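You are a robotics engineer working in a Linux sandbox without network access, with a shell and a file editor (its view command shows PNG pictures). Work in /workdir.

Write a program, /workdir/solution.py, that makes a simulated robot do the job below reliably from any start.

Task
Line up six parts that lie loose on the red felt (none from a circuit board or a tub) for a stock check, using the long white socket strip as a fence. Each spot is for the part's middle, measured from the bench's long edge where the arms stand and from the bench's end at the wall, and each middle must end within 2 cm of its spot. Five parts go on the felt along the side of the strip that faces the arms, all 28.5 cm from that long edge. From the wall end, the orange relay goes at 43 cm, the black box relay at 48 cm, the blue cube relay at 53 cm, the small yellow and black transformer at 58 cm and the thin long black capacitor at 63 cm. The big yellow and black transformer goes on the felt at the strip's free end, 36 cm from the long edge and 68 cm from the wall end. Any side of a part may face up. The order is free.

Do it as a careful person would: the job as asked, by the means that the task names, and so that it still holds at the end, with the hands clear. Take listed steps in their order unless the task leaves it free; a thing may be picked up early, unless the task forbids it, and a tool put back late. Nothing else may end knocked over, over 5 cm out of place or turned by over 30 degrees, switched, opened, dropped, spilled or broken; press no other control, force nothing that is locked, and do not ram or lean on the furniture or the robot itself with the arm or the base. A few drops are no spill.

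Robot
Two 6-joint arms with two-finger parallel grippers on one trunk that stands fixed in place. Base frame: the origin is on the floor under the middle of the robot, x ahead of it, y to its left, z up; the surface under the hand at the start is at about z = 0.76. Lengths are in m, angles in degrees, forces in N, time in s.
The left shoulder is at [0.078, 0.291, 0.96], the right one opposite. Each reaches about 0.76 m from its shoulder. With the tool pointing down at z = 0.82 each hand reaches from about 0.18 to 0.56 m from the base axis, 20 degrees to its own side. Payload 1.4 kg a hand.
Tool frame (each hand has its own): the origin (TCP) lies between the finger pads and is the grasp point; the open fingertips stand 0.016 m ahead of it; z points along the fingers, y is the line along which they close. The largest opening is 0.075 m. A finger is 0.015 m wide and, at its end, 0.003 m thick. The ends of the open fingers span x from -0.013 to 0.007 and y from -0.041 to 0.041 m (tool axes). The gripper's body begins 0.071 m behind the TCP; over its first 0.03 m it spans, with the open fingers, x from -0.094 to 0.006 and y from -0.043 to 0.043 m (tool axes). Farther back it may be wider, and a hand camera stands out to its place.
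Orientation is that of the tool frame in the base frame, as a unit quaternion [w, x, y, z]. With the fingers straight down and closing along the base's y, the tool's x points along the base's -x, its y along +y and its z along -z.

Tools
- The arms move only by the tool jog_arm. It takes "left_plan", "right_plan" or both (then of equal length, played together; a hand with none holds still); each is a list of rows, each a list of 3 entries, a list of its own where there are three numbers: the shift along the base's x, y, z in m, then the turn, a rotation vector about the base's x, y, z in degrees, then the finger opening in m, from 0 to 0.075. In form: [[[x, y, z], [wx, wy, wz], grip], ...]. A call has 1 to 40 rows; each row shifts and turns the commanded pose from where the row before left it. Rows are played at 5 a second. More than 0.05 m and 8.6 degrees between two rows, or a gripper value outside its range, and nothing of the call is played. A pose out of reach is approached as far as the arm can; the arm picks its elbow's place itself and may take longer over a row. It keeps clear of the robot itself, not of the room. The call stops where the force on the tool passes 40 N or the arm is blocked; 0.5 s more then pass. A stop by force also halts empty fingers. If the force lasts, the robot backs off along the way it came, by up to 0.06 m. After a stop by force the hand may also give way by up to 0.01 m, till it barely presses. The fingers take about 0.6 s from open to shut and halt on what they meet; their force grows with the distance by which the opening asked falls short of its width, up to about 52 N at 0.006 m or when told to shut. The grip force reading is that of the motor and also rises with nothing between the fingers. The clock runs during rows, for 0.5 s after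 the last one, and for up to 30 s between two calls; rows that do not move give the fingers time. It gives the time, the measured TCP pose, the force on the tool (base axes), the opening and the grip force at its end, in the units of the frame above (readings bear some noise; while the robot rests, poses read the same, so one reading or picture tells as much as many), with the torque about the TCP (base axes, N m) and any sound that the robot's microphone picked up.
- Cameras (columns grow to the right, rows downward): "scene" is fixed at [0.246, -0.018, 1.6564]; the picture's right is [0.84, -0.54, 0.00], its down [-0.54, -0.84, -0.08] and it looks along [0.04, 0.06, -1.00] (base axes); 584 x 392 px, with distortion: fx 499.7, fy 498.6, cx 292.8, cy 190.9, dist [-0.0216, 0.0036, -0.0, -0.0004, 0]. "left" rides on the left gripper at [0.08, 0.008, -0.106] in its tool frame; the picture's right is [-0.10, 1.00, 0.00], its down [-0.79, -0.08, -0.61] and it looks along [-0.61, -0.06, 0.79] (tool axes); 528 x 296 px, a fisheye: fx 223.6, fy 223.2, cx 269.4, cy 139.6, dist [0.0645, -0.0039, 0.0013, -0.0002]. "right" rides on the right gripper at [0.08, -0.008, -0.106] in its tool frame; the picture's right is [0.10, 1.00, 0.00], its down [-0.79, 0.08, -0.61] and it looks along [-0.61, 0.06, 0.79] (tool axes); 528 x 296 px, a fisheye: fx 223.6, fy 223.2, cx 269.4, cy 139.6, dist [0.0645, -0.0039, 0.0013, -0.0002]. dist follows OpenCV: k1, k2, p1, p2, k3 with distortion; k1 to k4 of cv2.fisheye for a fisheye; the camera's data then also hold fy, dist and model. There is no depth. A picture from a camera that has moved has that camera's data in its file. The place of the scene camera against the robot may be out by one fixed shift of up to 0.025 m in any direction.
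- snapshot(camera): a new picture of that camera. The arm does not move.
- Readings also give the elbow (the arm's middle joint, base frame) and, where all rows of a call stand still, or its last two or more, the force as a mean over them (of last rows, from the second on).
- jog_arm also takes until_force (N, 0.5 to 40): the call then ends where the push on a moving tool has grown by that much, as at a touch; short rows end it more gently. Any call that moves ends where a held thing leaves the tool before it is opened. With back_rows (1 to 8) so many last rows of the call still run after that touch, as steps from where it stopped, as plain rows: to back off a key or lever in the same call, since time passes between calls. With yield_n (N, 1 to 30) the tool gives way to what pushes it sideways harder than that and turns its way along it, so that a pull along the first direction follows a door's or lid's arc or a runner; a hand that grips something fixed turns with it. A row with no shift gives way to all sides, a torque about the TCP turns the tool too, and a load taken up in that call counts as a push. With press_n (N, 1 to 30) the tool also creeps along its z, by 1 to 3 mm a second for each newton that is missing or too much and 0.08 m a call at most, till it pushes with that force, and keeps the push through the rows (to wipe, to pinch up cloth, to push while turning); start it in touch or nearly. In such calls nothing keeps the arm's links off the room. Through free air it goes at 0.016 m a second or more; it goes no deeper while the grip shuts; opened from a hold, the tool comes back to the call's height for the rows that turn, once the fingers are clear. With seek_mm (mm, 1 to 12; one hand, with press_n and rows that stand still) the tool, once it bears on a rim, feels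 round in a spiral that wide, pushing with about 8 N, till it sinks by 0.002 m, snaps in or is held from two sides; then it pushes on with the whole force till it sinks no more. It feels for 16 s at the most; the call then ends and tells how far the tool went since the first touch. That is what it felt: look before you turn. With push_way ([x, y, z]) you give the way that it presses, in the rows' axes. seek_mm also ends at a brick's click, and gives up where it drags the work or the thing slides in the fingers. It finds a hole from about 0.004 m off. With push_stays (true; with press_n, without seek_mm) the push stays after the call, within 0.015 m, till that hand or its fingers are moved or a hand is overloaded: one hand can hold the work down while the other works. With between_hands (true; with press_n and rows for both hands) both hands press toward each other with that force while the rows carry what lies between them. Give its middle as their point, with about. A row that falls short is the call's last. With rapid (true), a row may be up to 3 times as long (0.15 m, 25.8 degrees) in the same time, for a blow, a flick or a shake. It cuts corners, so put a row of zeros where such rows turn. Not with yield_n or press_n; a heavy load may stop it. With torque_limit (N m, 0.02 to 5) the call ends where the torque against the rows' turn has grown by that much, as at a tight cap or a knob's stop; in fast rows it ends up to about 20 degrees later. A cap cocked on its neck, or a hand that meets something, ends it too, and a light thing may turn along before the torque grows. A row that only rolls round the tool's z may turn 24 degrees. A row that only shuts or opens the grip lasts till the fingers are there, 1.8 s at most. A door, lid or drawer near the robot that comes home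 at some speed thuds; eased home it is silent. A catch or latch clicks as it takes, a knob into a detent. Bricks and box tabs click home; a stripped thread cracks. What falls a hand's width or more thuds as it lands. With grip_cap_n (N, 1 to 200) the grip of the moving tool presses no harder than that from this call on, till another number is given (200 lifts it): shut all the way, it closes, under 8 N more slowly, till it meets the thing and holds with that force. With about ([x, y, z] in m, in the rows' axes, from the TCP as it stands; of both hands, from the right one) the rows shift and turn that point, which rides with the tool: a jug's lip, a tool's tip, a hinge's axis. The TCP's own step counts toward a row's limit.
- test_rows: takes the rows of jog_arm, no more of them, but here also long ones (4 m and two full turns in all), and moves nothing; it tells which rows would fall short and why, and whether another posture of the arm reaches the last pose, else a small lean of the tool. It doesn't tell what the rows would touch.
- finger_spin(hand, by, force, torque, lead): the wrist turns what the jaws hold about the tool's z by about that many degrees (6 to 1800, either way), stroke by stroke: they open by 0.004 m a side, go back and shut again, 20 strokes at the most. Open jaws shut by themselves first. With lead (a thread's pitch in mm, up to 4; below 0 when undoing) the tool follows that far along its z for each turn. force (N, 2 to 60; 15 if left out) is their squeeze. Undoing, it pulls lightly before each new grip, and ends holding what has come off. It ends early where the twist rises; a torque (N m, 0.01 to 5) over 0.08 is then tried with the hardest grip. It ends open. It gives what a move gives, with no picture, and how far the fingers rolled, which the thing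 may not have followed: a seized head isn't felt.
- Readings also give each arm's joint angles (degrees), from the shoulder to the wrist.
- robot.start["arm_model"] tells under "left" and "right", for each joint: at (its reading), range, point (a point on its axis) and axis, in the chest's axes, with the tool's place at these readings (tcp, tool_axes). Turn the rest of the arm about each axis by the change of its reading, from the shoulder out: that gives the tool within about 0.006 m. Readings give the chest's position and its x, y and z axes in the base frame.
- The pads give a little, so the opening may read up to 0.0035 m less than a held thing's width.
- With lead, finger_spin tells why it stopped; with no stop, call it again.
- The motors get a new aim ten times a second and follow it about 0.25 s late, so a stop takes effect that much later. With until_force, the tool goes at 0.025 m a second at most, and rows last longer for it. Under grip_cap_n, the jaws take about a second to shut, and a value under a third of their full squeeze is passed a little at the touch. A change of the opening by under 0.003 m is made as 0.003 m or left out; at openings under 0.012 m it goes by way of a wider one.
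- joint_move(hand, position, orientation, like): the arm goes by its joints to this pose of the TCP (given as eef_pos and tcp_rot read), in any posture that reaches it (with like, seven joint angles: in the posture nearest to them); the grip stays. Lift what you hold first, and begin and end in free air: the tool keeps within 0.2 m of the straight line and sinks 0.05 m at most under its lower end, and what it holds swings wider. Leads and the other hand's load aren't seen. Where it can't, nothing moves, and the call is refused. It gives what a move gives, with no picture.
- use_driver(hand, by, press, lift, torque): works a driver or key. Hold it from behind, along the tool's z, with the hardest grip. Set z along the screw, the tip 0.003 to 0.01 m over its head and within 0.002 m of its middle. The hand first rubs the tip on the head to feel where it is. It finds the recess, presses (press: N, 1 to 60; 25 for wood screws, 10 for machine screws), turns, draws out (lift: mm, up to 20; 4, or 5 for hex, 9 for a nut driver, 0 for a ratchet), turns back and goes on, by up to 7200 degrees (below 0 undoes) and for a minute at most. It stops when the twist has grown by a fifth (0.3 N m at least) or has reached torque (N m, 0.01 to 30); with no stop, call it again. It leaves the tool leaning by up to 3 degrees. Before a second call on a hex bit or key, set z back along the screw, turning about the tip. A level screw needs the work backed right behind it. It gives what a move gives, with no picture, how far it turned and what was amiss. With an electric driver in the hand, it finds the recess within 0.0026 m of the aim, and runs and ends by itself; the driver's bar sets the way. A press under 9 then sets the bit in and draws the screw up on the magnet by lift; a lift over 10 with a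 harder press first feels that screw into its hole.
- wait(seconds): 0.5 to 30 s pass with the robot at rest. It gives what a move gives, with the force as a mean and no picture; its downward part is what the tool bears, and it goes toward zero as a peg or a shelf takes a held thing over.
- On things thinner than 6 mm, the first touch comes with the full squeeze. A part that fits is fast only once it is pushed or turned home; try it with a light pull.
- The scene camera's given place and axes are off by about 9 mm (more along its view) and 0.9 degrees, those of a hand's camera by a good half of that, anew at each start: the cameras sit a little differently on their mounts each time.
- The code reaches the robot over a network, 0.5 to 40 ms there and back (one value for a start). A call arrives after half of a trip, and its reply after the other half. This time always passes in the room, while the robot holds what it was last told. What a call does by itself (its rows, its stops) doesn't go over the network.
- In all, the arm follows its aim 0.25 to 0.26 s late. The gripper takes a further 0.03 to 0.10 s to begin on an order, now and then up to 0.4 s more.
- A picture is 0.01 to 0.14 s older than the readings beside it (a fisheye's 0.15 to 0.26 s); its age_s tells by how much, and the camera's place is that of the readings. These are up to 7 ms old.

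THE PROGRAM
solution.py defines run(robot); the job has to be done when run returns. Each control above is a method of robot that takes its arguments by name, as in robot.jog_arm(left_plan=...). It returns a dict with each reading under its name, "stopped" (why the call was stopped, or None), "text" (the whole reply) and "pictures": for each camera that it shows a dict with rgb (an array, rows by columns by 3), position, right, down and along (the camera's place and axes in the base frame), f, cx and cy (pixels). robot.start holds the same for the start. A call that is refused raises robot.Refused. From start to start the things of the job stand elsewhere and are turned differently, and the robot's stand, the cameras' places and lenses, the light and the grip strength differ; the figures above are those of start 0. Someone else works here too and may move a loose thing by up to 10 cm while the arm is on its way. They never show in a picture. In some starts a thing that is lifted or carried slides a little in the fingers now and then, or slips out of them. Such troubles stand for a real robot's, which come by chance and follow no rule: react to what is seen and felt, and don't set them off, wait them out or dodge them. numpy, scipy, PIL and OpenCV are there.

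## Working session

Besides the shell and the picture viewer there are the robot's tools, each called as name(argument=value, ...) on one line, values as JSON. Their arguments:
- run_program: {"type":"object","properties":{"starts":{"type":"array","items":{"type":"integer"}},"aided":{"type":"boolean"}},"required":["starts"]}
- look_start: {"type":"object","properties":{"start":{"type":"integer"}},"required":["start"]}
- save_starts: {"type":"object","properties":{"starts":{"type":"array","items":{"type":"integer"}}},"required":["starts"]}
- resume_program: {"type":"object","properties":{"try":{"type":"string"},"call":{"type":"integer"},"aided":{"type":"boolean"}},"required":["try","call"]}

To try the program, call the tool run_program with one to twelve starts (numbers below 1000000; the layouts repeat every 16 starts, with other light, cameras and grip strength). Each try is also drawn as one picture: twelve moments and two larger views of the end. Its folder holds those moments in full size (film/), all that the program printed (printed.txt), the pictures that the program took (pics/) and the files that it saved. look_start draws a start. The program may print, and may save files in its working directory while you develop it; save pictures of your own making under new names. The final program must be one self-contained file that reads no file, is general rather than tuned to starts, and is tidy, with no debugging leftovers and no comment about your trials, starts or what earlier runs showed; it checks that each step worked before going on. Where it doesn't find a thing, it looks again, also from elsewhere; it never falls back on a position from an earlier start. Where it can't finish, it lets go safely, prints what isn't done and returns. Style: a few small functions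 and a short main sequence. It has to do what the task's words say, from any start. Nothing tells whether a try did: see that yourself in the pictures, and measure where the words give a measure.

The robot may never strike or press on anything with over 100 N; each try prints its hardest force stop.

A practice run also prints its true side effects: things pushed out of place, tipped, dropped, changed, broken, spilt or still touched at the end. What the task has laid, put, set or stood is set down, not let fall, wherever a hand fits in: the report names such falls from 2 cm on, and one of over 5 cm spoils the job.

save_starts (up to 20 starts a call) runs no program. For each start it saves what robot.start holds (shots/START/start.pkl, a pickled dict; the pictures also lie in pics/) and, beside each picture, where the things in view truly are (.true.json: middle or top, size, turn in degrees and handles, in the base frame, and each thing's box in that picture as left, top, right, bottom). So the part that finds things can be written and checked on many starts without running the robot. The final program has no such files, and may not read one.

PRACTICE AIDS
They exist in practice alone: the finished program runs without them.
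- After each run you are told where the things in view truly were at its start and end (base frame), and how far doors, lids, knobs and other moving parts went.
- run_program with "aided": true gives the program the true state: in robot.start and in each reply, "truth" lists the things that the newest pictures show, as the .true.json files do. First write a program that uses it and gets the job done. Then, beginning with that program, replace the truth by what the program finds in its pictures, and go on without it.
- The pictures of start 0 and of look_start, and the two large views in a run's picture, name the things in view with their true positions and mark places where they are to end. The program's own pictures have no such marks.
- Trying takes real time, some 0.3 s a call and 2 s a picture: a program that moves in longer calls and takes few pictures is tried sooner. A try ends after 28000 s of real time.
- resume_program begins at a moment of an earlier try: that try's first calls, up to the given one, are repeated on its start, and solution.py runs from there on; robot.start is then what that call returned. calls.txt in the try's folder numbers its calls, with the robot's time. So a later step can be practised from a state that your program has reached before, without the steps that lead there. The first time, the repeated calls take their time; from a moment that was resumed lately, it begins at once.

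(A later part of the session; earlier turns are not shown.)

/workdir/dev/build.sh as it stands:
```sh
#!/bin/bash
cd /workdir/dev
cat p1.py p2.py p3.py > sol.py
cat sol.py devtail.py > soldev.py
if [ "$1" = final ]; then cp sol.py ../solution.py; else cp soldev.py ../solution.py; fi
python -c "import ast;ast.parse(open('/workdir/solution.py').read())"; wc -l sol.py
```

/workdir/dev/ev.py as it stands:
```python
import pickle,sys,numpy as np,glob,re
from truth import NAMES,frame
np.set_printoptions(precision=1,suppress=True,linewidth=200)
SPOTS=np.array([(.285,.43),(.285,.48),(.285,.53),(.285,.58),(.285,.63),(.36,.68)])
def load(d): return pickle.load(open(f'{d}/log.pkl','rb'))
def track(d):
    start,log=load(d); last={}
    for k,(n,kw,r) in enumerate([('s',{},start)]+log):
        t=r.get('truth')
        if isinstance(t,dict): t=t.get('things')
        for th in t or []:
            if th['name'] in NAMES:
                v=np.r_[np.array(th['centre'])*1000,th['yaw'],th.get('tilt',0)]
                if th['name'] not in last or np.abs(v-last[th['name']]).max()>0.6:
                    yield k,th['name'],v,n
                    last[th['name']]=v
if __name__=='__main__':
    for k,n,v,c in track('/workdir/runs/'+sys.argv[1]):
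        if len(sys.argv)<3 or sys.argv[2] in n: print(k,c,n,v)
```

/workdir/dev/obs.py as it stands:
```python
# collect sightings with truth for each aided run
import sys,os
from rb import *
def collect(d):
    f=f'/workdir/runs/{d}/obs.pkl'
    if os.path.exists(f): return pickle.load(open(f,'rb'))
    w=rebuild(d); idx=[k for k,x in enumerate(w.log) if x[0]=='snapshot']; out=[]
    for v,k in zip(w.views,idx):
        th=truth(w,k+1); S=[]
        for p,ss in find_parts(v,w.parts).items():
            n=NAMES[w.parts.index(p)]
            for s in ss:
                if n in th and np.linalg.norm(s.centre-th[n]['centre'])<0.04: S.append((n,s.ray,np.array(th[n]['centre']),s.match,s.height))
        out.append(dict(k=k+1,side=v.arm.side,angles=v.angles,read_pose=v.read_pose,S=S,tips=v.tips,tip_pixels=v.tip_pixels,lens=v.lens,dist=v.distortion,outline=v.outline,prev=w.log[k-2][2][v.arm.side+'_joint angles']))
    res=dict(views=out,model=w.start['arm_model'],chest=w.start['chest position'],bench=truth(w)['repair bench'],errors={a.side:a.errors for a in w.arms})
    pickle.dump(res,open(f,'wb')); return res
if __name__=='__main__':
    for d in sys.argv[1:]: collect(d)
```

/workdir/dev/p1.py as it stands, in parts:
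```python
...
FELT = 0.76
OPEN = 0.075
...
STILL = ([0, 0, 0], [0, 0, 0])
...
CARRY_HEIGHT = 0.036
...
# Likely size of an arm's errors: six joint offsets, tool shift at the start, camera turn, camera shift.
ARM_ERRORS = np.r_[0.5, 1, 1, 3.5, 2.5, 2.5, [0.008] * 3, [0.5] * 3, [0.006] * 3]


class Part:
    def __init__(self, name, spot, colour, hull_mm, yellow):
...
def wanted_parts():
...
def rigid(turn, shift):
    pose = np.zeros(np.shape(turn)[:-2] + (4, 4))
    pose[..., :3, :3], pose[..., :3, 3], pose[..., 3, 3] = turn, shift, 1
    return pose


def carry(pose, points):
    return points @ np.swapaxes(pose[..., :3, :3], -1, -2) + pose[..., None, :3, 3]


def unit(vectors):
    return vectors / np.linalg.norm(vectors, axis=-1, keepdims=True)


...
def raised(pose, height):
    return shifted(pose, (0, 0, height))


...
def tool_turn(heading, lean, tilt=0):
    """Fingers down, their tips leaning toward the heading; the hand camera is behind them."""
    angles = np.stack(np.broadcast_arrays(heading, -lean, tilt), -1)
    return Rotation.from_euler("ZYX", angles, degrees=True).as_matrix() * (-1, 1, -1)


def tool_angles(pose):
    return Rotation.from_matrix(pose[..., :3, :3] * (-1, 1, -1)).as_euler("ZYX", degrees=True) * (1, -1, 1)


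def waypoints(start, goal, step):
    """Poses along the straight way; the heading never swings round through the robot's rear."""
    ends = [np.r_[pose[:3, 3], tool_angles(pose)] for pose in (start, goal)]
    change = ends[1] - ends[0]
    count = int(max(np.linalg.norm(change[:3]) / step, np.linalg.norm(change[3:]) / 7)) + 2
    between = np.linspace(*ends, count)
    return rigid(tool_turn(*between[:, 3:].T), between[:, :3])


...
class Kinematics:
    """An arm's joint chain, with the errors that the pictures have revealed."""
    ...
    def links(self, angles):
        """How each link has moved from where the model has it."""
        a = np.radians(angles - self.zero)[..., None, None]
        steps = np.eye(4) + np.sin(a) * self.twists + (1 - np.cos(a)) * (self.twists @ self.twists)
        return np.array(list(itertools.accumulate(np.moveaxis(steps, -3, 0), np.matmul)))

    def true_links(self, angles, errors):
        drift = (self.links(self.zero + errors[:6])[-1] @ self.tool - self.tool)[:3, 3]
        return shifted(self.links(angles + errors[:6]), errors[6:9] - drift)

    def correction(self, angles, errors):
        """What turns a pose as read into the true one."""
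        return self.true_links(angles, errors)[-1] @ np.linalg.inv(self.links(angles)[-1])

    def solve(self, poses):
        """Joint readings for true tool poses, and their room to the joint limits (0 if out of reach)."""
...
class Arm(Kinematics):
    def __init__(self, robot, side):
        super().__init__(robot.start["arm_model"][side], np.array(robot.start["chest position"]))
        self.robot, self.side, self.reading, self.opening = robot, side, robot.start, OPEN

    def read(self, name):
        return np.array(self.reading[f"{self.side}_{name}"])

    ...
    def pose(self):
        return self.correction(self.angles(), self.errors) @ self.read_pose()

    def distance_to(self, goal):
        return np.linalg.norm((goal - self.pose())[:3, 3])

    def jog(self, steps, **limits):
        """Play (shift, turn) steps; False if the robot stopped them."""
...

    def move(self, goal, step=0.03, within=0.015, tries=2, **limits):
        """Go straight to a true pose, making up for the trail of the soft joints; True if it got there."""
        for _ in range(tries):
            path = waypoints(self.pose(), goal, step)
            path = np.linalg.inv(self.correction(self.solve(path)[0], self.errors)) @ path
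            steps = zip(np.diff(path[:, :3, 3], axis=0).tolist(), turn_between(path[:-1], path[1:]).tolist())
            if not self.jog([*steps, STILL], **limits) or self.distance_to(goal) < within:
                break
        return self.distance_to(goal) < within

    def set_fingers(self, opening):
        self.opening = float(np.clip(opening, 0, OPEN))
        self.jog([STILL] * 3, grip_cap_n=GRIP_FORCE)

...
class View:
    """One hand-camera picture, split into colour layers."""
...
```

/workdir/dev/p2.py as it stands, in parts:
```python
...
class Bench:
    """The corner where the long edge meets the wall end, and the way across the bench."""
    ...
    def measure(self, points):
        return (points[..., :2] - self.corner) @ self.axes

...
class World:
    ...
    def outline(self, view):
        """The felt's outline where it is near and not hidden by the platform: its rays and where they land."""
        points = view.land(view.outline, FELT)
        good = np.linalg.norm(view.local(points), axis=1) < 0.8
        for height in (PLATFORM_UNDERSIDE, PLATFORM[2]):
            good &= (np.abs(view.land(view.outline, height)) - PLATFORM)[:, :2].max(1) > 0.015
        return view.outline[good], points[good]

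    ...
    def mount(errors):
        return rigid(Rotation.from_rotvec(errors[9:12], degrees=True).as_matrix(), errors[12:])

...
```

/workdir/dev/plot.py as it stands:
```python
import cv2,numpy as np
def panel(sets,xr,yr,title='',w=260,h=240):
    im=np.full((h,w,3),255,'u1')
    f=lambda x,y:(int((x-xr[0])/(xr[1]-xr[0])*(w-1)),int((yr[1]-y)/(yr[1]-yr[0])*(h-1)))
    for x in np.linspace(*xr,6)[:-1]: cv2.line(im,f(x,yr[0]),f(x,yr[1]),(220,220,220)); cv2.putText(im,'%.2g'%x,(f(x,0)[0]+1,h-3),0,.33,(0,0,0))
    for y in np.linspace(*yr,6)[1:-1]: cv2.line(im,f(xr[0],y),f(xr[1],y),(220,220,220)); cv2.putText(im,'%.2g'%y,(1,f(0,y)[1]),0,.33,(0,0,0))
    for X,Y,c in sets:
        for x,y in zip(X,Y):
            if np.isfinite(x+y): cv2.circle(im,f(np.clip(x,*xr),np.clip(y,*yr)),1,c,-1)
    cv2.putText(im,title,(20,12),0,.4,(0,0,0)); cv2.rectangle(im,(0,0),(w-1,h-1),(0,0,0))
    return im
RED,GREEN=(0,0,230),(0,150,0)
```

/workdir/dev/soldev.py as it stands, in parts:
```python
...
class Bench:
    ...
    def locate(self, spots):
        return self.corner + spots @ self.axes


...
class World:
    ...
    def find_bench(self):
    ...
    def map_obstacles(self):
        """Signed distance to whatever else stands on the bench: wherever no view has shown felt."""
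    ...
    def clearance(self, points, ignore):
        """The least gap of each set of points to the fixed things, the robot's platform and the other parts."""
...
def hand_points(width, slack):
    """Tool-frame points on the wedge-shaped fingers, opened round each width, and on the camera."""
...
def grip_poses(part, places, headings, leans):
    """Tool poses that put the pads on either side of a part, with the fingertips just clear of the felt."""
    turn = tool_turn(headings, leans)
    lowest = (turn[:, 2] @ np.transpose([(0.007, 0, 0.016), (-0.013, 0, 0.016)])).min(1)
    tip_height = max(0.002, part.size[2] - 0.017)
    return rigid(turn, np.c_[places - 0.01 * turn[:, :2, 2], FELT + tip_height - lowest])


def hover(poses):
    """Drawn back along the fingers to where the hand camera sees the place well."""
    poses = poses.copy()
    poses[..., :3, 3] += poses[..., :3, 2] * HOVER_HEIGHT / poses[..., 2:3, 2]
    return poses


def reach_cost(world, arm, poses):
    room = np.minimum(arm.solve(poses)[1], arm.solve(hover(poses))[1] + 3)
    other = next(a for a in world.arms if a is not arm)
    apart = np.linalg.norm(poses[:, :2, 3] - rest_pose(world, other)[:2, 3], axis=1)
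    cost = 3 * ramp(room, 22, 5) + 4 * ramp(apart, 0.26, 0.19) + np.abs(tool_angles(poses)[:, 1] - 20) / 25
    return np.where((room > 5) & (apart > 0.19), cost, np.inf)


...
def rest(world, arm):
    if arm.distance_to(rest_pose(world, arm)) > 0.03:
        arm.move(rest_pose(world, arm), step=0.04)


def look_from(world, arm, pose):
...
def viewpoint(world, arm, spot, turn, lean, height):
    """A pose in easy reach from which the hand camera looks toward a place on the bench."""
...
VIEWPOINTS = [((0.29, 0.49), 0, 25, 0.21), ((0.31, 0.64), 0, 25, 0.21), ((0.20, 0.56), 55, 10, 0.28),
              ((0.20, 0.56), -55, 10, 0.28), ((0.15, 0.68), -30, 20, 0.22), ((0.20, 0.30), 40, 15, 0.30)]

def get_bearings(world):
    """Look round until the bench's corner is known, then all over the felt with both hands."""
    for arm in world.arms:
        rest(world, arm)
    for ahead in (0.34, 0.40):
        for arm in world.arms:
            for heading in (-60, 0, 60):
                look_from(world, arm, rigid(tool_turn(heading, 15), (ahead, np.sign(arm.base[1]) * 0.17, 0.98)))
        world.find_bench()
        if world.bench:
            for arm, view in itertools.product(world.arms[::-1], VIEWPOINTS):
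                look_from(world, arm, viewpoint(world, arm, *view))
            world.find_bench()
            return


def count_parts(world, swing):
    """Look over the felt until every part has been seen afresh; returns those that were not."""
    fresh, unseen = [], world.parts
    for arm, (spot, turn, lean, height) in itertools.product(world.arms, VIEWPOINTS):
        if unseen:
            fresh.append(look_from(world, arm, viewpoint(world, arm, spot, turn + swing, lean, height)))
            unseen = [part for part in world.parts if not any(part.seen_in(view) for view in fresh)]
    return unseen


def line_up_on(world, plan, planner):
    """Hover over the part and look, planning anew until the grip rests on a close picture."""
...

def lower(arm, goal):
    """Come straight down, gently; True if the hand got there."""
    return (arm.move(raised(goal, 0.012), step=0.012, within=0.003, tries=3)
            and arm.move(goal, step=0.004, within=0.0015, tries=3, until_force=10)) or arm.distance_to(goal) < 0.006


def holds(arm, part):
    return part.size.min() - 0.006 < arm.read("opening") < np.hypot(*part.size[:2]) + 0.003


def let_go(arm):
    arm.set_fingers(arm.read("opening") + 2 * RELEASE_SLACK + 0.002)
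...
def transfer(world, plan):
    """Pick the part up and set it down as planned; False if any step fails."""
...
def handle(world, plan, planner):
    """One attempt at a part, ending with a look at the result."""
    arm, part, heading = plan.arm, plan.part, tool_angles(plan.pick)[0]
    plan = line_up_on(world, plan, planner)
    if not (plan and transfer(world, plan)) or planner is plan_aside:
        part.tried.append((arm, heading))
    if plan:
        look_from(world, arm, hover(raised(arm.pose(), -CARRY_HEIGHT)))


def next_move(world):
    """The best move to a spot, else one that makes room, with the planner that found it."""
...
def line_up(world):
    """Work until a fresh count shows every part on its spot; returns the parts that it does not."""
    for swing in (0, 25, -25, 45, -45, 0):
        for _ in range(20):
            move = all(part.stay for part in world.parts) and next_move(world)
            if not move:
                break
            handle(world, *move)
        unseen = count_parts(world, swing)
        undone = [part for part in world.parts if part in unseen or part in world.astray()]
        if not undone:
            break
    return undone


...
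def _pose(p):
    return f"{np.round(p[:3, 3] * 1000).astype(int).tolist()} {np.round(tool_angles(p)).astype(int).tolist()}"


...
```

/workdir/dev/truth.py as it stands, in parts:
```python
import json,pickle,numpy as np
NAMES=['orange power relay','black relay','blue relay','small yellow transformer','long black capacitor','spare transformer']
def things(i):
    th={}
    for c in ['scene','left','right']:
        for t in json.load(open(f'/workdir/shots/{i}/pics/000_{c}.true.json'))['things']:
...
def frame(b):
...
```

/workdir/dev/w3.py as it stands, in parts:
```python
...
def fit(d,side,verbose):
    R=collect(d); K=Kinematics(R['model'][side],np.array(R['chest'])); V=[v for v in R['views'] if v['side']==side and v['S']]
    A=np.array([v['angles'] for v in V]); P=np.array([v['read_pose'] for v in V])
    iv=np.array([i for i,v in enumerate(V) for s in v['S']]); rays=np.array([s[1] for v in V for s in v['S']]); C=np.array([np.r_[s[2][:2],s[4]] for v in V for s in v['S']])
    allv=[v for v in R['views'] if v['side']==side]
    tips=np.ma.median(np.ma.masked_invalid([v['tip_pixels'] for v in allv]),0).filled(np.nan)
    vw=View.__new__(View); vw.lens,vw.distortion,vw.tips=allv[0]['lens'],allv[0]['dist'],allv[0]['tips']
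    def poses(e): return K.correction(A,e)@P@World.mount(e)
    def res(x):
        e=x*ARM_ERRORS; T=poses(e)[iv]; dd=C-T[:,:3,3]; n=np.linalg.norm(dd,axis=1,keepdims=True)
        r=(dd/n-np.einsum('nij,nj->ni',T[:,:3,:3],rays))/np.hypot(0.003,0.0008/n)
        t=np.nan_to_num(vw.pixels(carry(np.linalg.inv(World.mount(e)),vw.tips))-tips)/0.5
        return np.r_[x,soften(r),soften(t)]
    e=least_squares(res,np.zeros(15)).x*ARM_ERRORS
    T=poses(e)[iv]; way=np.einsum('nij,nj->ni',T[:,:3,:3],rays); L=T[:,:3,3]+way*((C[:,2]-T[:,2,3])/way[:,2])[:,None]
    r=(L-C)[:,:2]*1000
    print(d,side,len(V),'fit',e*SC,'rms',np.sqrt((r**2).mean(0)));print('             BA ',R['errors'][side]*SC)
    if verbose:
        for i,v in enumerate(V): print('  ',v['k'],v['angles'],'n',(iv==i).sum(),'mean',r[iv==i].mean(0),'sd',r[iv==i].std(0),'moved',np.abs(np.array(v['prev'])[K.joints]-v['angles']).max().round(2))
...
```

```bash
cd /workdir/dev; cat > w5.py <<'EOF'
# angular residual of outline rays against the true edges, with arm errors fitted to the truth
import sys,io,contextlib
from obs import *
import w3
from plot import *
rows=[]
for d in ['007_start'+x for x in ['15','9','3','7','13']]:
    R=collect(d); o,ex,ey=frame(R['bench']); B=Bench(*o,R['bench']['yaw']-90); row=[]
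    for side in ('left','right'):
        with contextlib.redirect_stdout(io.StringIO()): e=w3.fit(d,side,False)
        K=Kinematics(R['model'][side],np.array(R['chest'])); P={0:[],1:[]}
        for c in R['views']:
            if c['side']!=side: continue
            v=View.__new__(View); v.outline=c['outline']; v.pose=K.correction(c['angles'],e)@c['read_pose']@World.mount(e)
            rays,pts=World.outline(None,v); off=B.measure(pts); eye=B.measure(v.pose[:3,3])
            for edge in np.nonzero(eye>0.005)[0]:
                on=(np.abs(off[:,edge])<0.02)&(off[:,1-edge]>0.03)
                way=rays[on]@v.pose[:3,:3].T; n=unit(np.cross(np.r_[B.corner,FELT]-v.pose[:3,3],np.r_[B.axes[::-1][edge],0])); n*=-np.sign(n[2])
                P[edge]+=list(zip(np.linalg.norm(pts[on]-v.pose[:3,3],axis=1),way@n*223.6))
        row.append(panel([(*np.reshape(P[0],(-1,2)).T,GREEN),(*np.reshape(P[1],(-1,2)).T,RED)],(0,1),(-5,5),f'{d[4:]} {side} L{np.median(np.reshape(P[0],(-1,2))[:,1]):.2f} W{np.median(np.reshape(P[1],(-1,2))[:,1]):.2f}'))
    rows.append(np.vstack(row))
cv2.imwrite('t.png',np.hstack(rows))
EOF
sed -i "s/^    if verbose:/    if not verbose: return e\n    if verbose:/" w3.py; python w5.py
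```

```text
numpy/_core/fromnumeric.py:3860: RuntimeWarning: Mean of empty slice.
  return _methods._mean(a, axis=axis, dtype=dtype,
numpy/_core/_methods.py:144: RuntimeWarning: invalid value encountered in scalar divide
  ret = ret.dtype.type(ret / rcount)
```

View /workdir/dev/t.png

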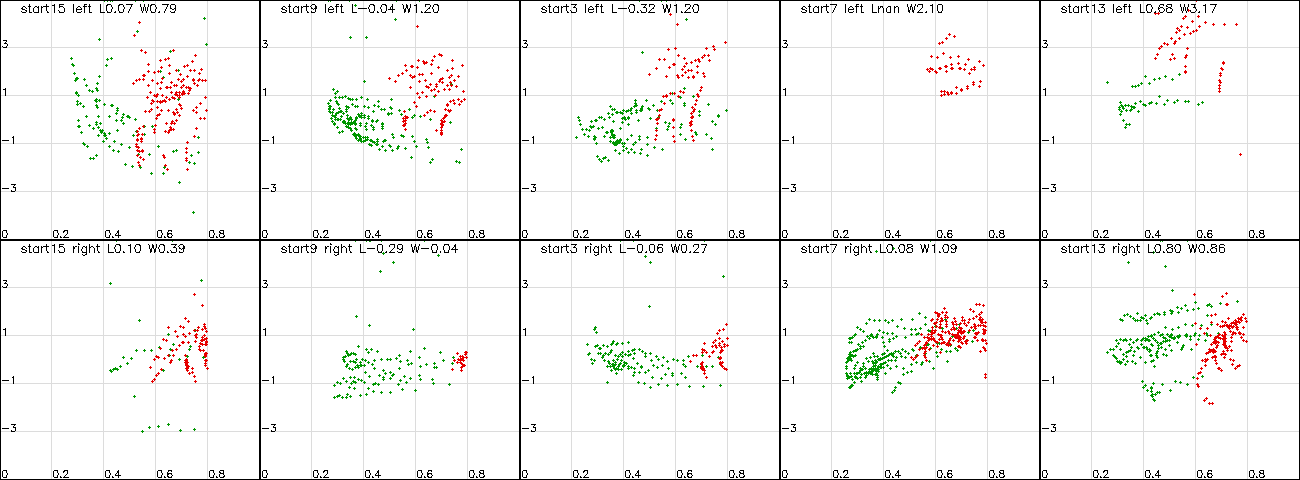

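```bash
cd /workdir/dev; python - <<'EOF'
s=open('p1.py').read()
s=s.replace('''ARM_ERRORS = np.r_[0.5, 1, 1, 3.5, 2.5, 2.5, [0.008] * 3, [0.5] * 3, [0.006] * 3]
''','''ARM_ERRORS = np.r_[0.5, 1, 1, 3.5, 2.5, 2.5, [0.008] * 3, [0.5] * 3, [0.006] * 3]
# How far friction keeps each joint behind its command.
TRAIL = np.array([0.2, 0.58, 0.38, 0.28, 0.27, 0.27])
''')
s=s.replace('''        self.robot, self.side, self.reading, self.opening = robot, side, robot.start, OPEN
''','''        self.robot, self.side, self.reading = robot, side, robot.start
        self.opening, self.trail = OPEN, np.zeros(6)
''')
s=s.replace('''    def move(self, goal, step=0.03, within=0.015, tries=2, **limits):
        """Go straight to a true pose, making up for the trail of the soft joints; True if it got there."""
        for _ in range(tries):
            path = waypoints(self.pose(), goal, step)
            path = np.linalg.inv(self.correction(self.solve(path)[0], self.errors)) @ path
''','''    def commands(self, path):
        """The poses to ask for so that the tool truly follows a path, each joint being led by its trail."""
        angles, trails = self.solve(path)[0], [self.trail]
        for change in np.diff(angles, axis=0):
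            trails.append(np.clip(trails[-1] + 6 * change, -TRAIL, TRAIL))
        self.trail = trails[-1]
        return self.links(angles + trails)[-1] @ np.linalg.inv(self.true_links(angles, self.errors)[-1]) @ path

    def move(self, goal, step=0.03, within=0.015, tries=2, **limits):
        """Go straight to a true pose; True if the tool got there."""
        for _ in range(tries):
            path = self.commands(waypoints(self.pose(), goal, step))
''')
s=s.replace("np.linalg.norm(change[3:]) / 7)) + 2","np.linalg.norm(change[3:]) / 6.5)) + 2")
open('p1.py','w').write(s)

s=open('p3.py').read()
a=s.index('def get_bearings'); b=s.index('def count_parts')
s=s[:a]+'''def get_bearings(world):
    """Look round until the bench's corner is known, then all over the felt with both hands."""
    rest(world, world.arms[0])
    for aside, headings in ((0.17, (-60, 0, 60)), (0.27, (-100, 0, 100))):
        for arm, heading in itertools.product(world.arms, headings):
            look_from(world, arm, rigid(tool_turn(heading, 15), (0.34, np.sign(arm.base[1]) * aside, 0.98)))
        world.find_bench()
        if world.bench:
            for arm, view in itertools.product(world.arms[::-1], VIEWPOINTS):
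                look_from(world, arm, viewpoint(world, arm, *view))
            world.find_bench()
            return


'''+s[b:]
a=s.index('def lower('); b=s.index('def holds')
s=s[:a]+'''def lower(arm, goal):
    """Come straight down, the last stretch slowly and only as far as a touch; True if the hand got there."""
    arm.move(raised(goal, 0.015), step=0.012, within=0.004)
    for _ in range(2):
        arm.move(goal, step=0.004, within=0.002, until_force=10)
        if (arm.pose() - goal)[2, 3] < 0.003:
            break
    return arm.distance_to(goal) < 0.005


'''+s[b:]
s=s.replace('''    arm, part, heading = plan.arm, plan.part, tool_angles(plan.pick)[0]
    plan = line_up_on(world, plan, planner)
    if not (plan and transfer(world, plan)) or planner is plan_aside:
        part.tried.append((arm, heading))
    if plan:
        look_from(world, arm, hover(raised(arm.pose(), -CARRY_HEIGHT)))
''','''    arm, part, heading = plan.arm, plan.part, tool_angles(plan.pick)[0]
    plan = line_up_on(world, plan, planner)
    part.tried.append((arm, heading))
    if plan:
        transfer(world, plan)
        look_from(world, arm, hover(raised(arm.pose(), -CARRY_HEIGHT)))
''')
s=s.replace('''    for swing in (0, 25, -25, 45, -45, 0):
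        for _ in range(20):
            move = all(part.stay for part in world.parts) and next_move(world)
            if not move:
                break
            handle(world, *move)
''','''    for swing in (0, 25, -25, 45, -45) * 2:
        located = [part for part in world.parts if part.stay]
        while all(part.stay for part in located) and (move := next_move(world)):
            handle(world, *move)
''')
open('p3.py','w').write(s)
EOF
./build.sh
cat > touchtail.py <<'EOF'


def _touch(robot):
    world = World([Arm(robot, "left"), Arm(robot, "right")], wanted_parts())
    get_bearings(world)
    world.map_obstacles()
    part = world.parts[1]
    rng = np.random.default_rng(0)
    for arm in world.arms:
        for lean in (5, 20, 35):
            places = world.bench.locate(np.c_[rng.uniform(0.03, 0.29, 300), rng.uniform(0.38, 0.78, 300)])
            poses = grip_poses(part, places, rng.uniform(-90, 90, 300), np.full(300, lean))
            cost = reach_cost(world, arm, poses) + 100 * (world.clearance(carry(poses, hand_points(0.02, 0.01)), None) < 0.008)
            k = np.argmin(np.where(cost < 3, rng.random(300), 1e3 + cost))
            if cost[k] > 10:
                continue
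            goal = poses[k]
            look_from(world, arm, hover(goal))
            arm.set_fingers(0.02)
            arm.move(raised(goal, 0.036))
            arm.move(raised(goal, 0.015), step=0.012, within=0.004)
            arm.move(raised(goal, 0.006), step=0.004, within=0.002)
            out = []
            for _ in range(9):
                ok = arm.jog([([0, 0, -0.0025], [0, 0, 0]), STILL])
                out.append(f"{(arm.pose() - goal)[2, 3] * 1000 + 2:.1f}/{arm.read('wrist_force')[2]:.0f}")
                if arm.read('wrist_force')[2] > 16:
                    break
            print(arm.side[0], _pose(goal), " ".join(out))
            arm.move(raised(goal, 0.036))
            arm.move(hover(goal))


_run = _touch
EOF
cat soldev.py touchtail.py > ../solution.py
```

```text
893 sol.py
```

run_program(starts=[8,15,13,2,10], aided=true)

```text
start 8: the program ran to its end; ended at 302 s after 197 calls; force stops 0; side effects: none; picture: runs/008_start8/film.png
truly, at the start (base frame, m): orange power relay middle [0.203, 0.203, 0.77], turned 146.0 degrees; repair bench middle [0.785, 0.092, 0.745], turned 135.0 degrees; blue relay middle [0.267, 0.206, 0.767], turned 65.0 degrees; small yellow transformer middle [0.35, 0.269, 0.767], turned 61.0 degrees; black relay middle [0.269, 0.354, 0.767], turned 135.0 degrees; long black capacitor middle [0.339, 0.226, 0.766], turned -135.0 degrees; spare transformer middle [0.491, 0.264, 0.775], turned -87.0 degrees; bench mains switch middle [0.282, 0.566, 0.797], turned to -12.0 degrees (shut -12.0, open 12.0); soldering iron plug middle [0.472, 0.387, 0.804], turned 135.0 degrees; yellow box capacitor middle [0.479, 0.083, 0.77], turned 135.0 degrees; brown can capacitor middle [0.489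, 0.048, 0.77], turned 135.0 degrees; yellow taped choke middle [0.505, 0.066, 0.77], turned 135.0 degrees; blue box capacitor middle [0.499, 0.119, 0.77], turned 135.0 degrees; green power supply board middle [0.523, 0.071, 0.769], turned 135.0 degrees; cross screwdriver middle [0.552, -0.156, 0.775], turned 135.0 degrees; black test probe middle [0.502, 0.58, 0.765], turned 45.0 degrees
truly, at the end (base frame, m): orange power relay middle [0.203, 0.203, 0.77], turned 146.0 degrees; repair bench middle [0.785, 0.092, 0.745], turned 135.0 degrees; blue relay middle [0.267, 0.206, 0.767], turned 65.0 degrees; small yellow transformer middle [0.35, 0.269, 0.767], turned 61.0 degrees; black relay middle [0.269, 0.354, 0.767], turned 135.0 degrees; long black capacitor middle [0.339, 0.226, 0.766], turned -135.0 degrees; spare transformer middle [0.491, 0.264, 0.775], turned -87.0 degrees; blue disc varistor middle [0.465, 0.063, 0.77], turned 135.0 degrees; brown can capacitor middle [0.489, 0.048, 0.77], turned 135.0 degrees; yellow box capacitor middle [0.479, 0.083, 0.77], turned 135.0 degrees; yellow taped choke middle [0.505, 0.066, 0.77], turned 135.0 degrees; blue box capacitor middle [0.499, 0.119, 0.77], turned 135.0 degrees; green power supply board middle [0.523, 0.071, 0.769], turned 135.0 degrees; soldering iron plug middle [0.472, 0.387, 0.804], turned 135.0 degrees; cross screwdriver middle [0.552, -0.156, 0.775], turned 135.0 degrees; bench mains switch middle [0.282, 0.566, 0.797], turned to -12.0 degrees (shut -12.0, open 12.0)
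truly, parts that move: bench mains switch turns from -12 (shut) to 12 (open) degrees: -12 at the start, -12 to -12 on the way, -12 at the end; multimeter dial turns from 0 (shut) to 180 (open) degrees: 0 at the start, 0 to 0 on the way, 0 at the end
l [431, 209, 779] [3, 5, 0] 7.3/2 3.6/2 2.8/3 2.7/4 2.6/5 2.4/7 2.1/8 2.0/9 1.8/11
l [409, 213, 779] [-66, 20, 0] 5.7/-2 5.7/0 4.9/-0 4.4/2 2.8/2 2.5/4 2.4/7 2.3/7 2.3/10
l [376, 138, 779] [-18, 35, 0] 5.3/2 2.7/2 2.5/7 2.4/9 2.2/14 2.1/16 1.9/17
r [362, 40, 779] [37, 5, 0] 7.7/1 5.6/2 1.9/2 0.9/2 -1.9/3 -2.1/4 -2.1/4 -2.3/5 -2.4/6
r [350, 84, 779] [-24, 20, 0] 4.5/2 0.6/1 -0.7/3 -0.8/3 -0.9/5 -1.0/5 -1.1/5 -1.2/7 -1.5/7
r [366, 89, 779] [77, 35, 0] 5.3/2 2.1/2 0.1/2 -0.5/3 -0.7/5 -0.8/4 -1.0/7 -1.1/8 -1.3/8
calls 197 views 30 transfers 0 stops 0 robot 302s real 305s

start 15: the program ran to its end; ended at 257 s after 176 calls; force stops 0; side effects: none; picture: runs/008_start15/film.png
truly, at the start (base frame, m): orange power relay middle [0.234, 0.236, 0.77], turned 53.0 degrees; repair bench middle [0.52, -0.39, 0.745], turned 90.0 degrees; blue relay middle [0.185, 0.131, 0.767], turned -117.0 degrees; small yellow transformer middle [0.32, 0.096, 0.767], turned 14.0 degrees; black relay middle [0.34, 0.16, 0.767], turned 90.0 degrees; long black capacitor middle [0.3, 0.02, 0.766], turned -180.0 degrees; spare transformer middle [0.356, -0.11, 0.775], turned 166.0 degrees; blue box capacitor middle [0.337, -0.168, 0.77], turned 90.0 degrees; yellow box capacitor middle [0.298, -0.18, 0.77], turned 90.0 degrees; blue disc varistor middle [0.273, -0.184, 0.77], turned 90.0 degrees; yellow taped choke middle [0.304, -0.21, 0.77], turned 90.0 degrees; brown can capacitor middle [0.28, -0.212, 0.77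], turned 90.0 degrees; green power supply board middle [0.32, -0.22, 0.769], turned 90.0 degrees; bench mains switch middle [0.5, 0.301, 0.797], turned to -12.0 degrees (shut -12.0, open 12.0); soldering iron plug middle [0.508, 0.04, 0.804], turned 90.0 degrees; solder wire reel middle [0.498, -0.237, 0.774], turned 70.0 degrees
truly, at the end (base frame, m): orange power relay middle [0.234, 0.236, 0.77], turned 53.0 degrees; repair bench middle [0.52, -0.39, 0.745], turned 90.0 degrees; blue relay middle [0.185, 0.131, 0.767], turned -117.0 degrees; small yellow transformer middle [0.32, 0.096, 0.767], turned 14.0 degrees; black relay middle [0.272, 0.129, 0.767], turned 91.0 degrees; long black capacitor middle [0.3, 0.02, 0.766], turned -180.0 degrees; spare transformer middle [0.356, -0.11, 0.775], turned 166.0 degrees; blue box capacitor middle [0.337, -0.168, 0.77], turned 90.0 degrees; yellow box capacitor middle [0.298, -0.18, 0.77], turned 90.0 degrees; blue disc varistor middle [0.273, -0.184, 0.77], turned 90.0 degrees; yellow taped choke middle [0.304, -0.21, 0.77], turned 90.0 degrees; soldering iron plug middle [0.508, 0.04, 0.804], turned 90.0 degrees; brown can capacitor middle [0.28, -0.212, 0.77], turned 90.0 degrees; green power supply board middle [0.32, -0.22, 0.769], turned 90.0 degrees; bench mains switch middle [0.5, 0.301, 0.797], turned to -12.0 degrees (shut -12.0, open 12.0); solder wire reel middle [0.498, -0.237, 0.774], turned 70.0 degrees
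truly, parts that move: bench mains switch turns from -12 (shut) to 12 (open) degrees: -12 at the start, -12 to -12 on the way, -12 at the end; multimeter dial turns from 0 (shut) to 180 (open) degrees: 0 at the start, 0 to 0 on the way, 0 at the end; bottom right parts cabinet drawer slides from 0 (shut) to 125 (open) mm: 0 at the start, 0 to 0 on the way, 0 at the end; second right parts cabinet drawer slides from 0 (shut) to 125 (open) mm: 0 at the start, 0 to 0 on the way, 0 at the end; brass wool slides from 0 (shut) to 14 (open) mm: -0 at the start, -0 to -0 on the way, -0 at the end
l [291, 189, 779] [61, 5, 0] 5.9/2 2.9/1 1.7/5 1.5/7 1.3/9 1.3/12 1.1/13 0.9/17
l [332, -27, 779] [-66, 20, 0] 5.2/2 5.1/4 4.9/5 4.8/6 4.7/7 4.4/9 4.4/10 4.1/12 4.0/13
l [357, -20, 779] [-46, 35, 0] 5.1/2 4.6/3 4.3/6 4.1/8 4.0/9 3.8/12 3.7/14 3.5/15 3.3/16
r [416, -53, 779] [0, 5, 0] 5.5/1 4.2/0 0.5/3 0.3/4 0.1/4 -0.2/4 -0.5/6 -0.9/7 -1.0/8
r [298, -54, 779] [73, 20, 0] 5.3/2 3.5/3 2.2/3 1.9/6 1.5/8 1.3/10 1.0/12 0.9/15 0.6/17
r [401, -41, 779] [-3, 35, 0] 5.6/2 3.2/2 0.8/3 0.5/4 0.3/6 0.2/8 -0.1/10 -0.2/11 -0.5/13
calls 176 views 24 transfers 0 stops 0 robot 257s real 265s

start 13: the program ran to its end; ended at 252 s after 178 calls; force stops 0; side effects: none; picture: runs/008_start13/film.png
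truly, at the start (base frame, m): orange power relay middle [0.374, 0.06, 0.77], turned 32.0 degrees; repair bench middle [0.127, -0.608, 0.745], turned 45.0 degrees; blue relay middle [0.318, -0.095, 0.767], turned -111.0 degrees; small yellow transformer middle [0.339, -0.184, 0.767], turned -86.0 degrees; black relay middle [0.389, -0.092, 0.767], turned 45.0 degrees; long black capacitor middle [0.262, -0.163, 0.766], turned 135.0 degrees; spare transformer middle [0.269, -0.231, 0.775], turned -167.0 degrees; soldering iron plug middle [0.423, -0.296, 0.804], turned 45.0 degrees; blue box capacitor middle [0.155, -0.322, 0.77], turned 45.0 degrees; green power supply board middle [0.106, -0.347, 0.769], turned 45.0 degrees; solder wire reel middle [0.22, -0.485, 0.774], turned 25.0 degrees; bench mains switch middle [0.601, -0.106, 0.797], turned to -12.0 degrees (shut -12.0, open 12.0); black flux brush middle [0.065, -0.528, 0.764], turned 48.0 degrees; insulating tape middle [0.318, -0.601, 0.769], turned 45.0 degrees; brass wool middle [0.202, -0.626, 0.781], slid to -0.0 (shut 0.0, open 0.014); brass wool tip cleaner middle [0.202, -0.626, 0.775], turned 45.0 degrees
truly, at the end (base frame, m): orange power relay middle [0.374, 0.06, 0.77], turned 32.0 degrees; repair bench middle [0.127, -0.608, 0.745], turned 45.0 degrees; blue relay middle [0.318, -0.095, 0.767], turned -111.0 degrees; small yellow transformer middle [0.339, -0.184, 0.767], turned -86.0 degrees; black relay middle [0.389, -0.092, 0.767], turned 45.0 degrees; long black capacitor middle [0.262, -0.163, 0.766], turned 135.0 degrees; spare transformer middle [0.269, -0.231, 0.775], turned -167.0 degrees; bottom right parts cabinet drawer middle [0.406, 0.455, 0.949], slid to 0.0 (shut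 0.0, open 0.125); third right parts cabinet drawer middle [0.406, 0.455, 1.022], slid to 0.0 (shut 0.0, open 0.125); soldering iron plug middle [0.423, -0.296, 0.804], turned 45.0 degrees; bottom third parts cabinet drawer middle [0.338, 0.524, 0.949], slid to 0.0 (shut 0.0, open 0.125); bench mains switch middle [0.601, -0.106, 0.797], turned to -12.0 degrees (shut -12.0, open 12.0); top right parts cabinet drawer middle [0.406, 0.455, 1.168], slid to 0.0 (shut 0.0, open 0.125); blue box capacitor middle [0.155, -0.322, 0.77], turned 45.0 degrees; green power supply board middle [0.106, -0.347, 0.769], turned 45.0 degrees; black test probe middle [0.615, -0.325, 0.765], turned -45.0 degrees
truly, parts that move: bench mains switch turns from -12 (shut) to 12 (open) degrees: -12 at the start, -12 to -12 on the way, -12 at the end; brass wool slides from 0 (shut) to 14 (open) mm: -0 at the start, -0 to -0 on the way, -0 at the end; bottom right parts cabinet drawer slides from 0 (shut) to 125 (open) mm: 0 at the start, 0 to 0 on the way, 0 at the end; bottom third parts cabinet drawer slides from 0 (shut) to 125 (open) mm: 0 at the start, 0 to 0 on the way, 0 at the end; third right parts cabinet drawer slides from 0 (shut) to 125 (open) mm: 0 at the start, 0 to 0 on the way, 0 at the end; second right parts cabinet drawer slides from 0 (shut) to 125 (open) mm: 0 at the start, 0 to 0 on the way, 0 at the end; top right parts cabinet drawer slides from 0 (shut) to 125 (open) mm: 0 at the start, 0 to 0 on the way, 0 at the end; third third parts cabinet drawer slides from 0 (shut) to 125 (open) mm: 0 at the start, 0 to 0 on the way, 0 at the end
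l [334, -59, 779] [-90, 5, 0] 6.1/0 4.0/1 3.0/2 0.9/1 -1.2/2 -1.5/3 -1.6/4 -1.7/5 -1.7/6
l [417, -12, 779] [-15, 20, 0] 4.3/2 2.6/1 -0.3/1 -2.8/2 -3.8/4 -3.9/5 -4.2/5 -4.3/5 -4.3/8
l [435, -62, 779] [-47, 35, 0] 5.0/-0 4.8/-0 5.1/2 5.2/2 4.9/2 0.8/1 -0.4/2 -2.0/4 -2.2/4
r [426, -31, 779] [80, 5, 0] 8.7/-2 8.0/-1 7.8/0 6.8/1 6.2/1 5.8/2 4.0/1 2.2/3 1.7/4
r [288, -64, 779] [72, 20, 0] 7.2/2 5.5/4 5.2/6 5.2/7 5.0/9 4.9/13 4.8/14 4.5/17
r [421, -46, 779] [18, 35, 0] 5.5/1 3.2/2 3.0/4 2.8/5 2.5/8 2.3/10 2.1/10 1.8/13 1.6/15
calls 178 views 24 transfers 0 stops 0 robot 252s real 260s

start 2: the program ran to its end; ended at 250 s after 180 calls; force stops 0; side effects: none; picture: runs/008_start2/film.png
truly, at the start (base frame, m): orange power relay middle [0.359, 0.203, 0.77], turned -143.0 degrees; repair bench middle [0.62, -0.44, 0.745], turned 90.0 degrees; blue relay middle [0.374, 0.013, 0.767], turned -120.0 degrees; small yellow transformer middle [0.493, 0.006, 0.767], turned 159.0 degrees; black relay middle [0.44, 0.11, 0.767], turned 90.0 degrees; long black capacitor middle [0.4, -0.03, 0.766], turned -180.0 degrees; spare transformer middle [0.471, -0.156, 0.775], turned -131.0 degrees; blue disc varistor middle [0.373, -0.234, 0.77], turned 90.0 degrees; yellow box capacitor middle [0.398, -0.23, 0.77], turned 90.0 degrees; brown can capacitor middle [0.38, -0.262, 0.77], turned 90.0 degrees; blue box capacitor middle [0.437, -0.218, 0.77], turned 90.0 degrees; yellow taped choke middle [0.404, -0.26, 0.77], turned 90.0 degrees; green power supply board middle [0.42, -0.27, 0.769], turned 90.0 degrees; soldering iron plug middle [0.608, -0.01, 0.804], turned 90.0 degrees; bench mains switch middle [0.6, 0.251, 0.797], turned to -12.0 degrees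 (shut -12.0, open 12.0); solder wire reel middle [0.598, -0.287, 0.774], turned 70.0 degrees
truly, at the end (base frame, m): orange power relay middle [0.359, 0.203, 0.77], turned -143.0 degrees; repair bench middle [0.62, -0.44, 0.745], turned 90.0 degrees; blue relay middle [0.374, 0.013, 0.767], turned -120.0 degrees; small yellow transformer middle [0.493, 0.006, 0.767], turned 159.0 degrees; black relay middle [0.44, 0.11, 0.767], turned 90.0 degrees; long black capacitor middle [0.4, -0.03, 0.766], turned -180.0 degrees; spare transformer middle [0.471, -0.156, 0.775], turned -131.0 degrees; blue disc varistor middle [0.373, -0.234, 0.77], turned 90.0 degrees; yellow box capacitor middle [0.398, -0.23, 0.77], turned 90.0 degrees; brown can capacitor middle [0.38, -0.262, 0.77], turned 90.0 degrees; yellow taped choke middle [0.404, -0.26, 0.77], turned 90.0 degrees; blue box capacitor middle [0.437, -0.218, 0.77], turned 90.0 degrees; green power supply board middle [0.42, -0.27, 0.769], turned 90.0 degrees; cross screwdriver middle [0.28, -0.45, 0.775], turned 90.0 degrees; solder wire reel middle [0.598, -0.287, 0.774], turned 70.0 degrees; black flux brush middle [0.519, -0.428, 0.764], turned 93.0 degrees
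truly, parts that move: bench mains switch turns from -12 (shut) to 12 (open) degrees: -12 at the start, -12 to -12 on the way, -12 at the end; third right parts cabinet drawer slides from 0 (shut) to 125 (open) mm: 0 at the start, 0 to 0 on the way, 0 at the end; bottom right parts cabinet drawer slides from 0 (shut) to 125 (open) mm: 0 at the start, 0 to 0 on the way, 0 at the end; second right parts cabinet drawer slides from 0 (shut) to 125 (open) mm: 0 at the start, 0 to 0 on the way, 0 at the end
l [299, 10, 779] [-13, 5, 0] 5.8/1 5.7/2 5.6/3 5.6/4 5.3/5 5.1/7 5.0/7 4.9/9 4.8/10
l [434, -100, 779] [-66, 20, 0] 6.7/1 5.7/1 5.5/4 5.5/3 5.4/6 5.2/6 5.2/7 5.1/6 4.9/6
l [458, -93, 779] [-46, 35, 0] 5.1/-1 5.0/-1 5.0/0 5.6/1 6.1/1 4.6/3 4.4/4 4.3/5 4.1/6
r [274, -75, 779] [79, 5, 0] 5.8/1 3.9/2 3.8/5 3.7/6 3.7/8 3.6/9 3.5/12 3.4/14 3.3/15
r [347, 63, 779] [72, 20, 0] 5.3/1 4.2/2 3.0/3 3.0/5 2.8/6 2.8/6 2.6/8 2.5/9 2.5/10
r [395, -150, 779] [36, 35, 0] 6.4/2 4.3/3 2.0/2 1.1/5 1.1/8 1.0/11 0.8/14 0.9/16
calls 180 views 24 transfers 0 stops 0 robot 250s real 255s

start 10: the program ran to its end; ended at 252 s after 177 calls; force stops 0; side effects: none; picture: runs/008_start10/film.png
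truly, at the start (base frame, m): orange power relay middle [0.269, 0.2, 0.77], turned 144.0 degrees; repair bench middle [0.57, -0.39, 0.745], turned 90.0 degrees; blue relay middle [0.249, 0.05, 0.767], turned 8.0 degrees; small yellow transformer middle [0.374, 0.127, 0.767], turned 88.0 degrees; black relay middle [0.39, 0.16, 0.767], turned 90.0 degrees; long black capacitor middle [0.35, 0.02, 0.766], turned -180.0 degrees; spare transformer middle [0.454, -0.037, 0.775], turned -5.0 degrees; bench mains switch middle [0.55, 0.301, 0.797], turned to -12.0 degrees (shut -12.0, open 12.0); blue disc varistor middle [0.323, -0.184, 0.77], turned 90.0 degrees; yellow box capacitor middle [0.348, -0.18, 0.77], turned 90.0 degrees; brown can capacitor middle [0.33, -0.212, 0.77], turned 90.0 degrees; blue box capacitor middle [0.387, -0.168, 0.77], turned 90.0 degrees; yellow taped choke middle [0.354, -0.21, 0.77], turned 90.0 degrees; green power supply board middle [0.37, -0.22, 0.769], turned 90.0 degrees; soldering iron plug middle [0.558, 0.04, 0.804], turned 90.0 degrees; pliers middle [0.66, 0.478, 0.768], turned 170.0 degrees
truly, at the end (base frame, m): orange power relay middle [0.269, 0.2, 0.77], turned 144.0 degrees; repair bench middle [0.57, -0.39, 0.745], turned 90.0 degrees; blue relay middle [0.249, 0.05, 0.767], turned 8.0 degrees; small yellow transformer middle [0.374, 0.127, 0.767], turned 88.0 degrees; black relay middle [0.39, 0.16, 0.767], turned 90.0 degrees; long black capacitor middle [0.35, 0.02, 0.766], turned -180.0 degrees; spare transformer middle [0.454, -0.037, 0.775], turned -5.0 degrees; blue disc varistor middle [0.323, -0.184, 0.77], turned 90.0 degrees; yellow box capacitor middle [0.348, -0.18, 0.77], turned 90.0 degrees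; brown can capacitor middle [0.33, -0.212, 0.77], turned 90.0 degrees; yellow taped choke middle [0.354, -0.21, 0.77], turned 90.0 degrees; blue box capacitor middle [0.387, -0.168, 0.77], turned 90.0 degrees; green power supply board middle [0.37, -0.22, 0.769], turned 90.0 degrees; solder wire reel middle [0.548, -0.237, 0.774], turned 70.0 degrees; black flux brush middle [0.47, -0.378, 0.764], turned 93.0 degrees; bench mains switch middle [0.55, 0.301, 0.797], turned to -12.0 degrees (shut -12.0, open 12.0)
truly, parts that move: bench mains switch turns from -12 (shut) to 12 (open) degrees: -12 at the start, -12 to -12 on the way, -12 at the end; bottom right parts cabinet drawer slides from 0 (shut) to 125 (open) mm: 0 at the start, 0 to 0 on the way, 0 at the end; third right parts cabinet drawer slides from 0 (shut) to 125 (open) mm: 0 at the start, 0 to 0 on the way, 0 at the end; multimeter dial turns from 0 (shut) to 180 (open) degrees: 0 at the start, 0 to 0 on the way, 0 at the end; brass wool slides from 0 (shut) to 14 (open) mm: -0 at the start, -0 to -0 on the way, -0 at the end; top right parts cabinet drawer slides from 0 (shut) to 125 (open) mm: 0 at the start, 0 to 0 on the way, 0 at the end
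l [363, -20, 779] [-41, 5, 0] 6.8/2 4.0/1 3.6/3 3.5/5 3.4/5 3.3/7 3.2/6 3.0/9 3.0/9
l [386, -47, 779] [-66, 20, 0] 4.4/-0 4.3/2 4.1/3 4.4/3 4.3/4 4.0/5 3.9/6 3.7/7 3.4/8
l [310, 226, 779] [48, 35, 0] 8.3/2 8.7/2 6.4/1 4.2/2 1.9/2 0.5/5 0.4/8 0.4/11 -0.0/16
r [404, -98, 779] [-6, 5, 0] 5.7/1 2.8/1 0.4/3 0.4/3 0.3/4 0.3/5 0.2/8 0.1/8 0.0/8
r [386, -107, 779] [33, 20, 0] 7.0/0 5.1/3 2.2/2 1.0/2 1.0/5 0.9/5 0.7/7 0.6/9 0.5/11
r [350, -95, 779] [36, 35, 0] 5.3/2 3.5/3 1.7/4 1.6/8 1.5/11 1.4/14 1.2/17
calls 177 views 24 transfers 0 stops 0 robot 252s real 265s
```

```bash
cd /workdir/dev; python ev.py 008_start15 black | grep -v capac; grep -n "move" ../runs/008_start15/events.txt | sed -n 19,34p | cut -c1-140; python - <<'EOF'
import re,glob,numpy as np
for run in ['007','008']:
    E=[]
    for f in glob.glob(f'/workdir/runs/{run}_*/events.txt'):
        for l in open(f):
            m=re.search(r'move \w+ \[(\d+), (-?\d+), (\d+)\].*miss \[([^\]]*)\]',l)
            if m and int(m[3])>860: E.append([float(x) for x in m[4].split()])
    E=np.array(E); print(run,len(E),np.sqrt((E**2).mean(0)),np.abs(E).max(0))
EOF
grep -h "find_bench\|bench \[" ../runs/008_start8/events.txt
```

```text
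0 s black relay [340. 160. 767.  90.   0.]
64 jog_arm black relay [290. 137. 767.  89.   0.]
65 jog_arm black relay [272. 129. 767.  91.   0.]
34:[ 45 t  71.6]   * move left [371, 65, 908] [-37, 25, 0] ok=True miss [-1.9 -0.2  0.3] rot 0.5 F [-4.   3.3  0.2] open 75.0
36:[ 48 t  76.2]   * move left [277, 68, 950] [18, 10, 0] ok=True miss [2.4 0.5 0.4] rot 0.4 F [ 1.3 -0.8  0. ] open 75.0
38:[ 51 t  82.4]   * move left [338, 157, 950] [-92, 10, 0] ok=True miss [-0.8 -0.7  0.1] rot 0.5 F [-3.1  0.5 -1.5] open 75.0
40:[ 54 t  86.2]   * move left [281, 43, 908] [-86, 20, 0] ok=True miss [-0.6 -0.5  0.3] rot 0.4 F [ 1.1 -0.4  1.7] open 75.0
42:[ 57 t  93.2]   * move left [327, 259, 978] [50, 15, 0] ok=True miss [ 0.7  0.2 -0.8] rot 0.6 F [-3.8  0.1 -2.8] open 75.0
46:[ 60 t  97.6] * move left [286, 180, 889] [61, 5, 0] ok=True miss [-0.4  0.3 -0.3] rot 0.3 F [ 0.4 -0.1  0.9] open 75.0
49:[ 64 t 106.1] * move left [291, 189, 815] [61, 5, 0] ok=True miss [1.  0.5 2.3] rot 0.3 F [-0.1 -0.8  1.6] open 21.1
50:[ 65 t 107.2] * move left [291, 189, 794] [61, 5, 0] ok=True miss [-0.4 -0.4  0.4] rot 0.3 F [0.8 1.4 1.5] open 21.1
51:[ 66 t 108.6] * move left [291, 189, 785] [61, 5, 0] ok=True miss [-0.8  0.9 -0.5] rot 0.4 F [-1.6 -0.9  1.5] open 21.1
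52:[ 75 t 117.3] * move left [291, 189, 815] [61, 5, 0] ok=True miss [  0.2  -0.2 -11.6] rot 0.4 F [ 0.2  0.7 -2.2] open 21.1
53:[ 76 t 118.7] * move left [286, 180, 889] [61, 5, 0] ok=True miss [-0.1 -0.1 -0.7] rot 0.3 F [ 0.2  0.7 -1.4] open 21.1
54:[ 77 t 123.5] * move left [316, 10, 889] [-66, 20, 0] ok=True miss [1.2 0.2 0.4] rot 0.4 F [-2.6  3.9 -1. ] open 21.1
58:[ 82 t 133.8] * move left [332, -27, 815] [-66, 20, 0] ok=True miss [-0.5 -0.9  0.8] rot 0.4 F [-2.2  2.9  0.3] open 20.8
59:[ 83 t 135.0] * move left [332, -27, 794] [-66, 20, 0] ok=True miss [-0.5  2.3 -0.8] rot 0.3 F [-0.9  0.5  2.7] open 20.8
60:[ 84 t 136.3] * move left [332, -27, 785] [-66, 20, 0] ok=True miss [-1.4 -0.5 -0.6] rot 0.3 F [-0.4  0.2  1. ] open 20.8
61:[ 95 t 147.0] * move left [332, -27, 815] [-66, 20, 0] ok=True miss [ 2.7 -3.9  3. ] rot 1.3 F [ 0.   0.7 -1.6] open 20.8
007 314 [2.73856627 1.97565598 3.42838006] [ 7.9  6.3 11.4]
008 190 [1.30917813 1.51428288 1.83146476] [5.6 5.5 5.3]
[ 21 t  32.1]   * find_bench None
[ 41 t  72.9]   * find_bench [-0.214  0.561 44.483]
[ 80 t 138.4]   * find_bench [-0.206  0.564 43.965]
[197 t 302.1] bench [-0.214  0.57  44.024]
```

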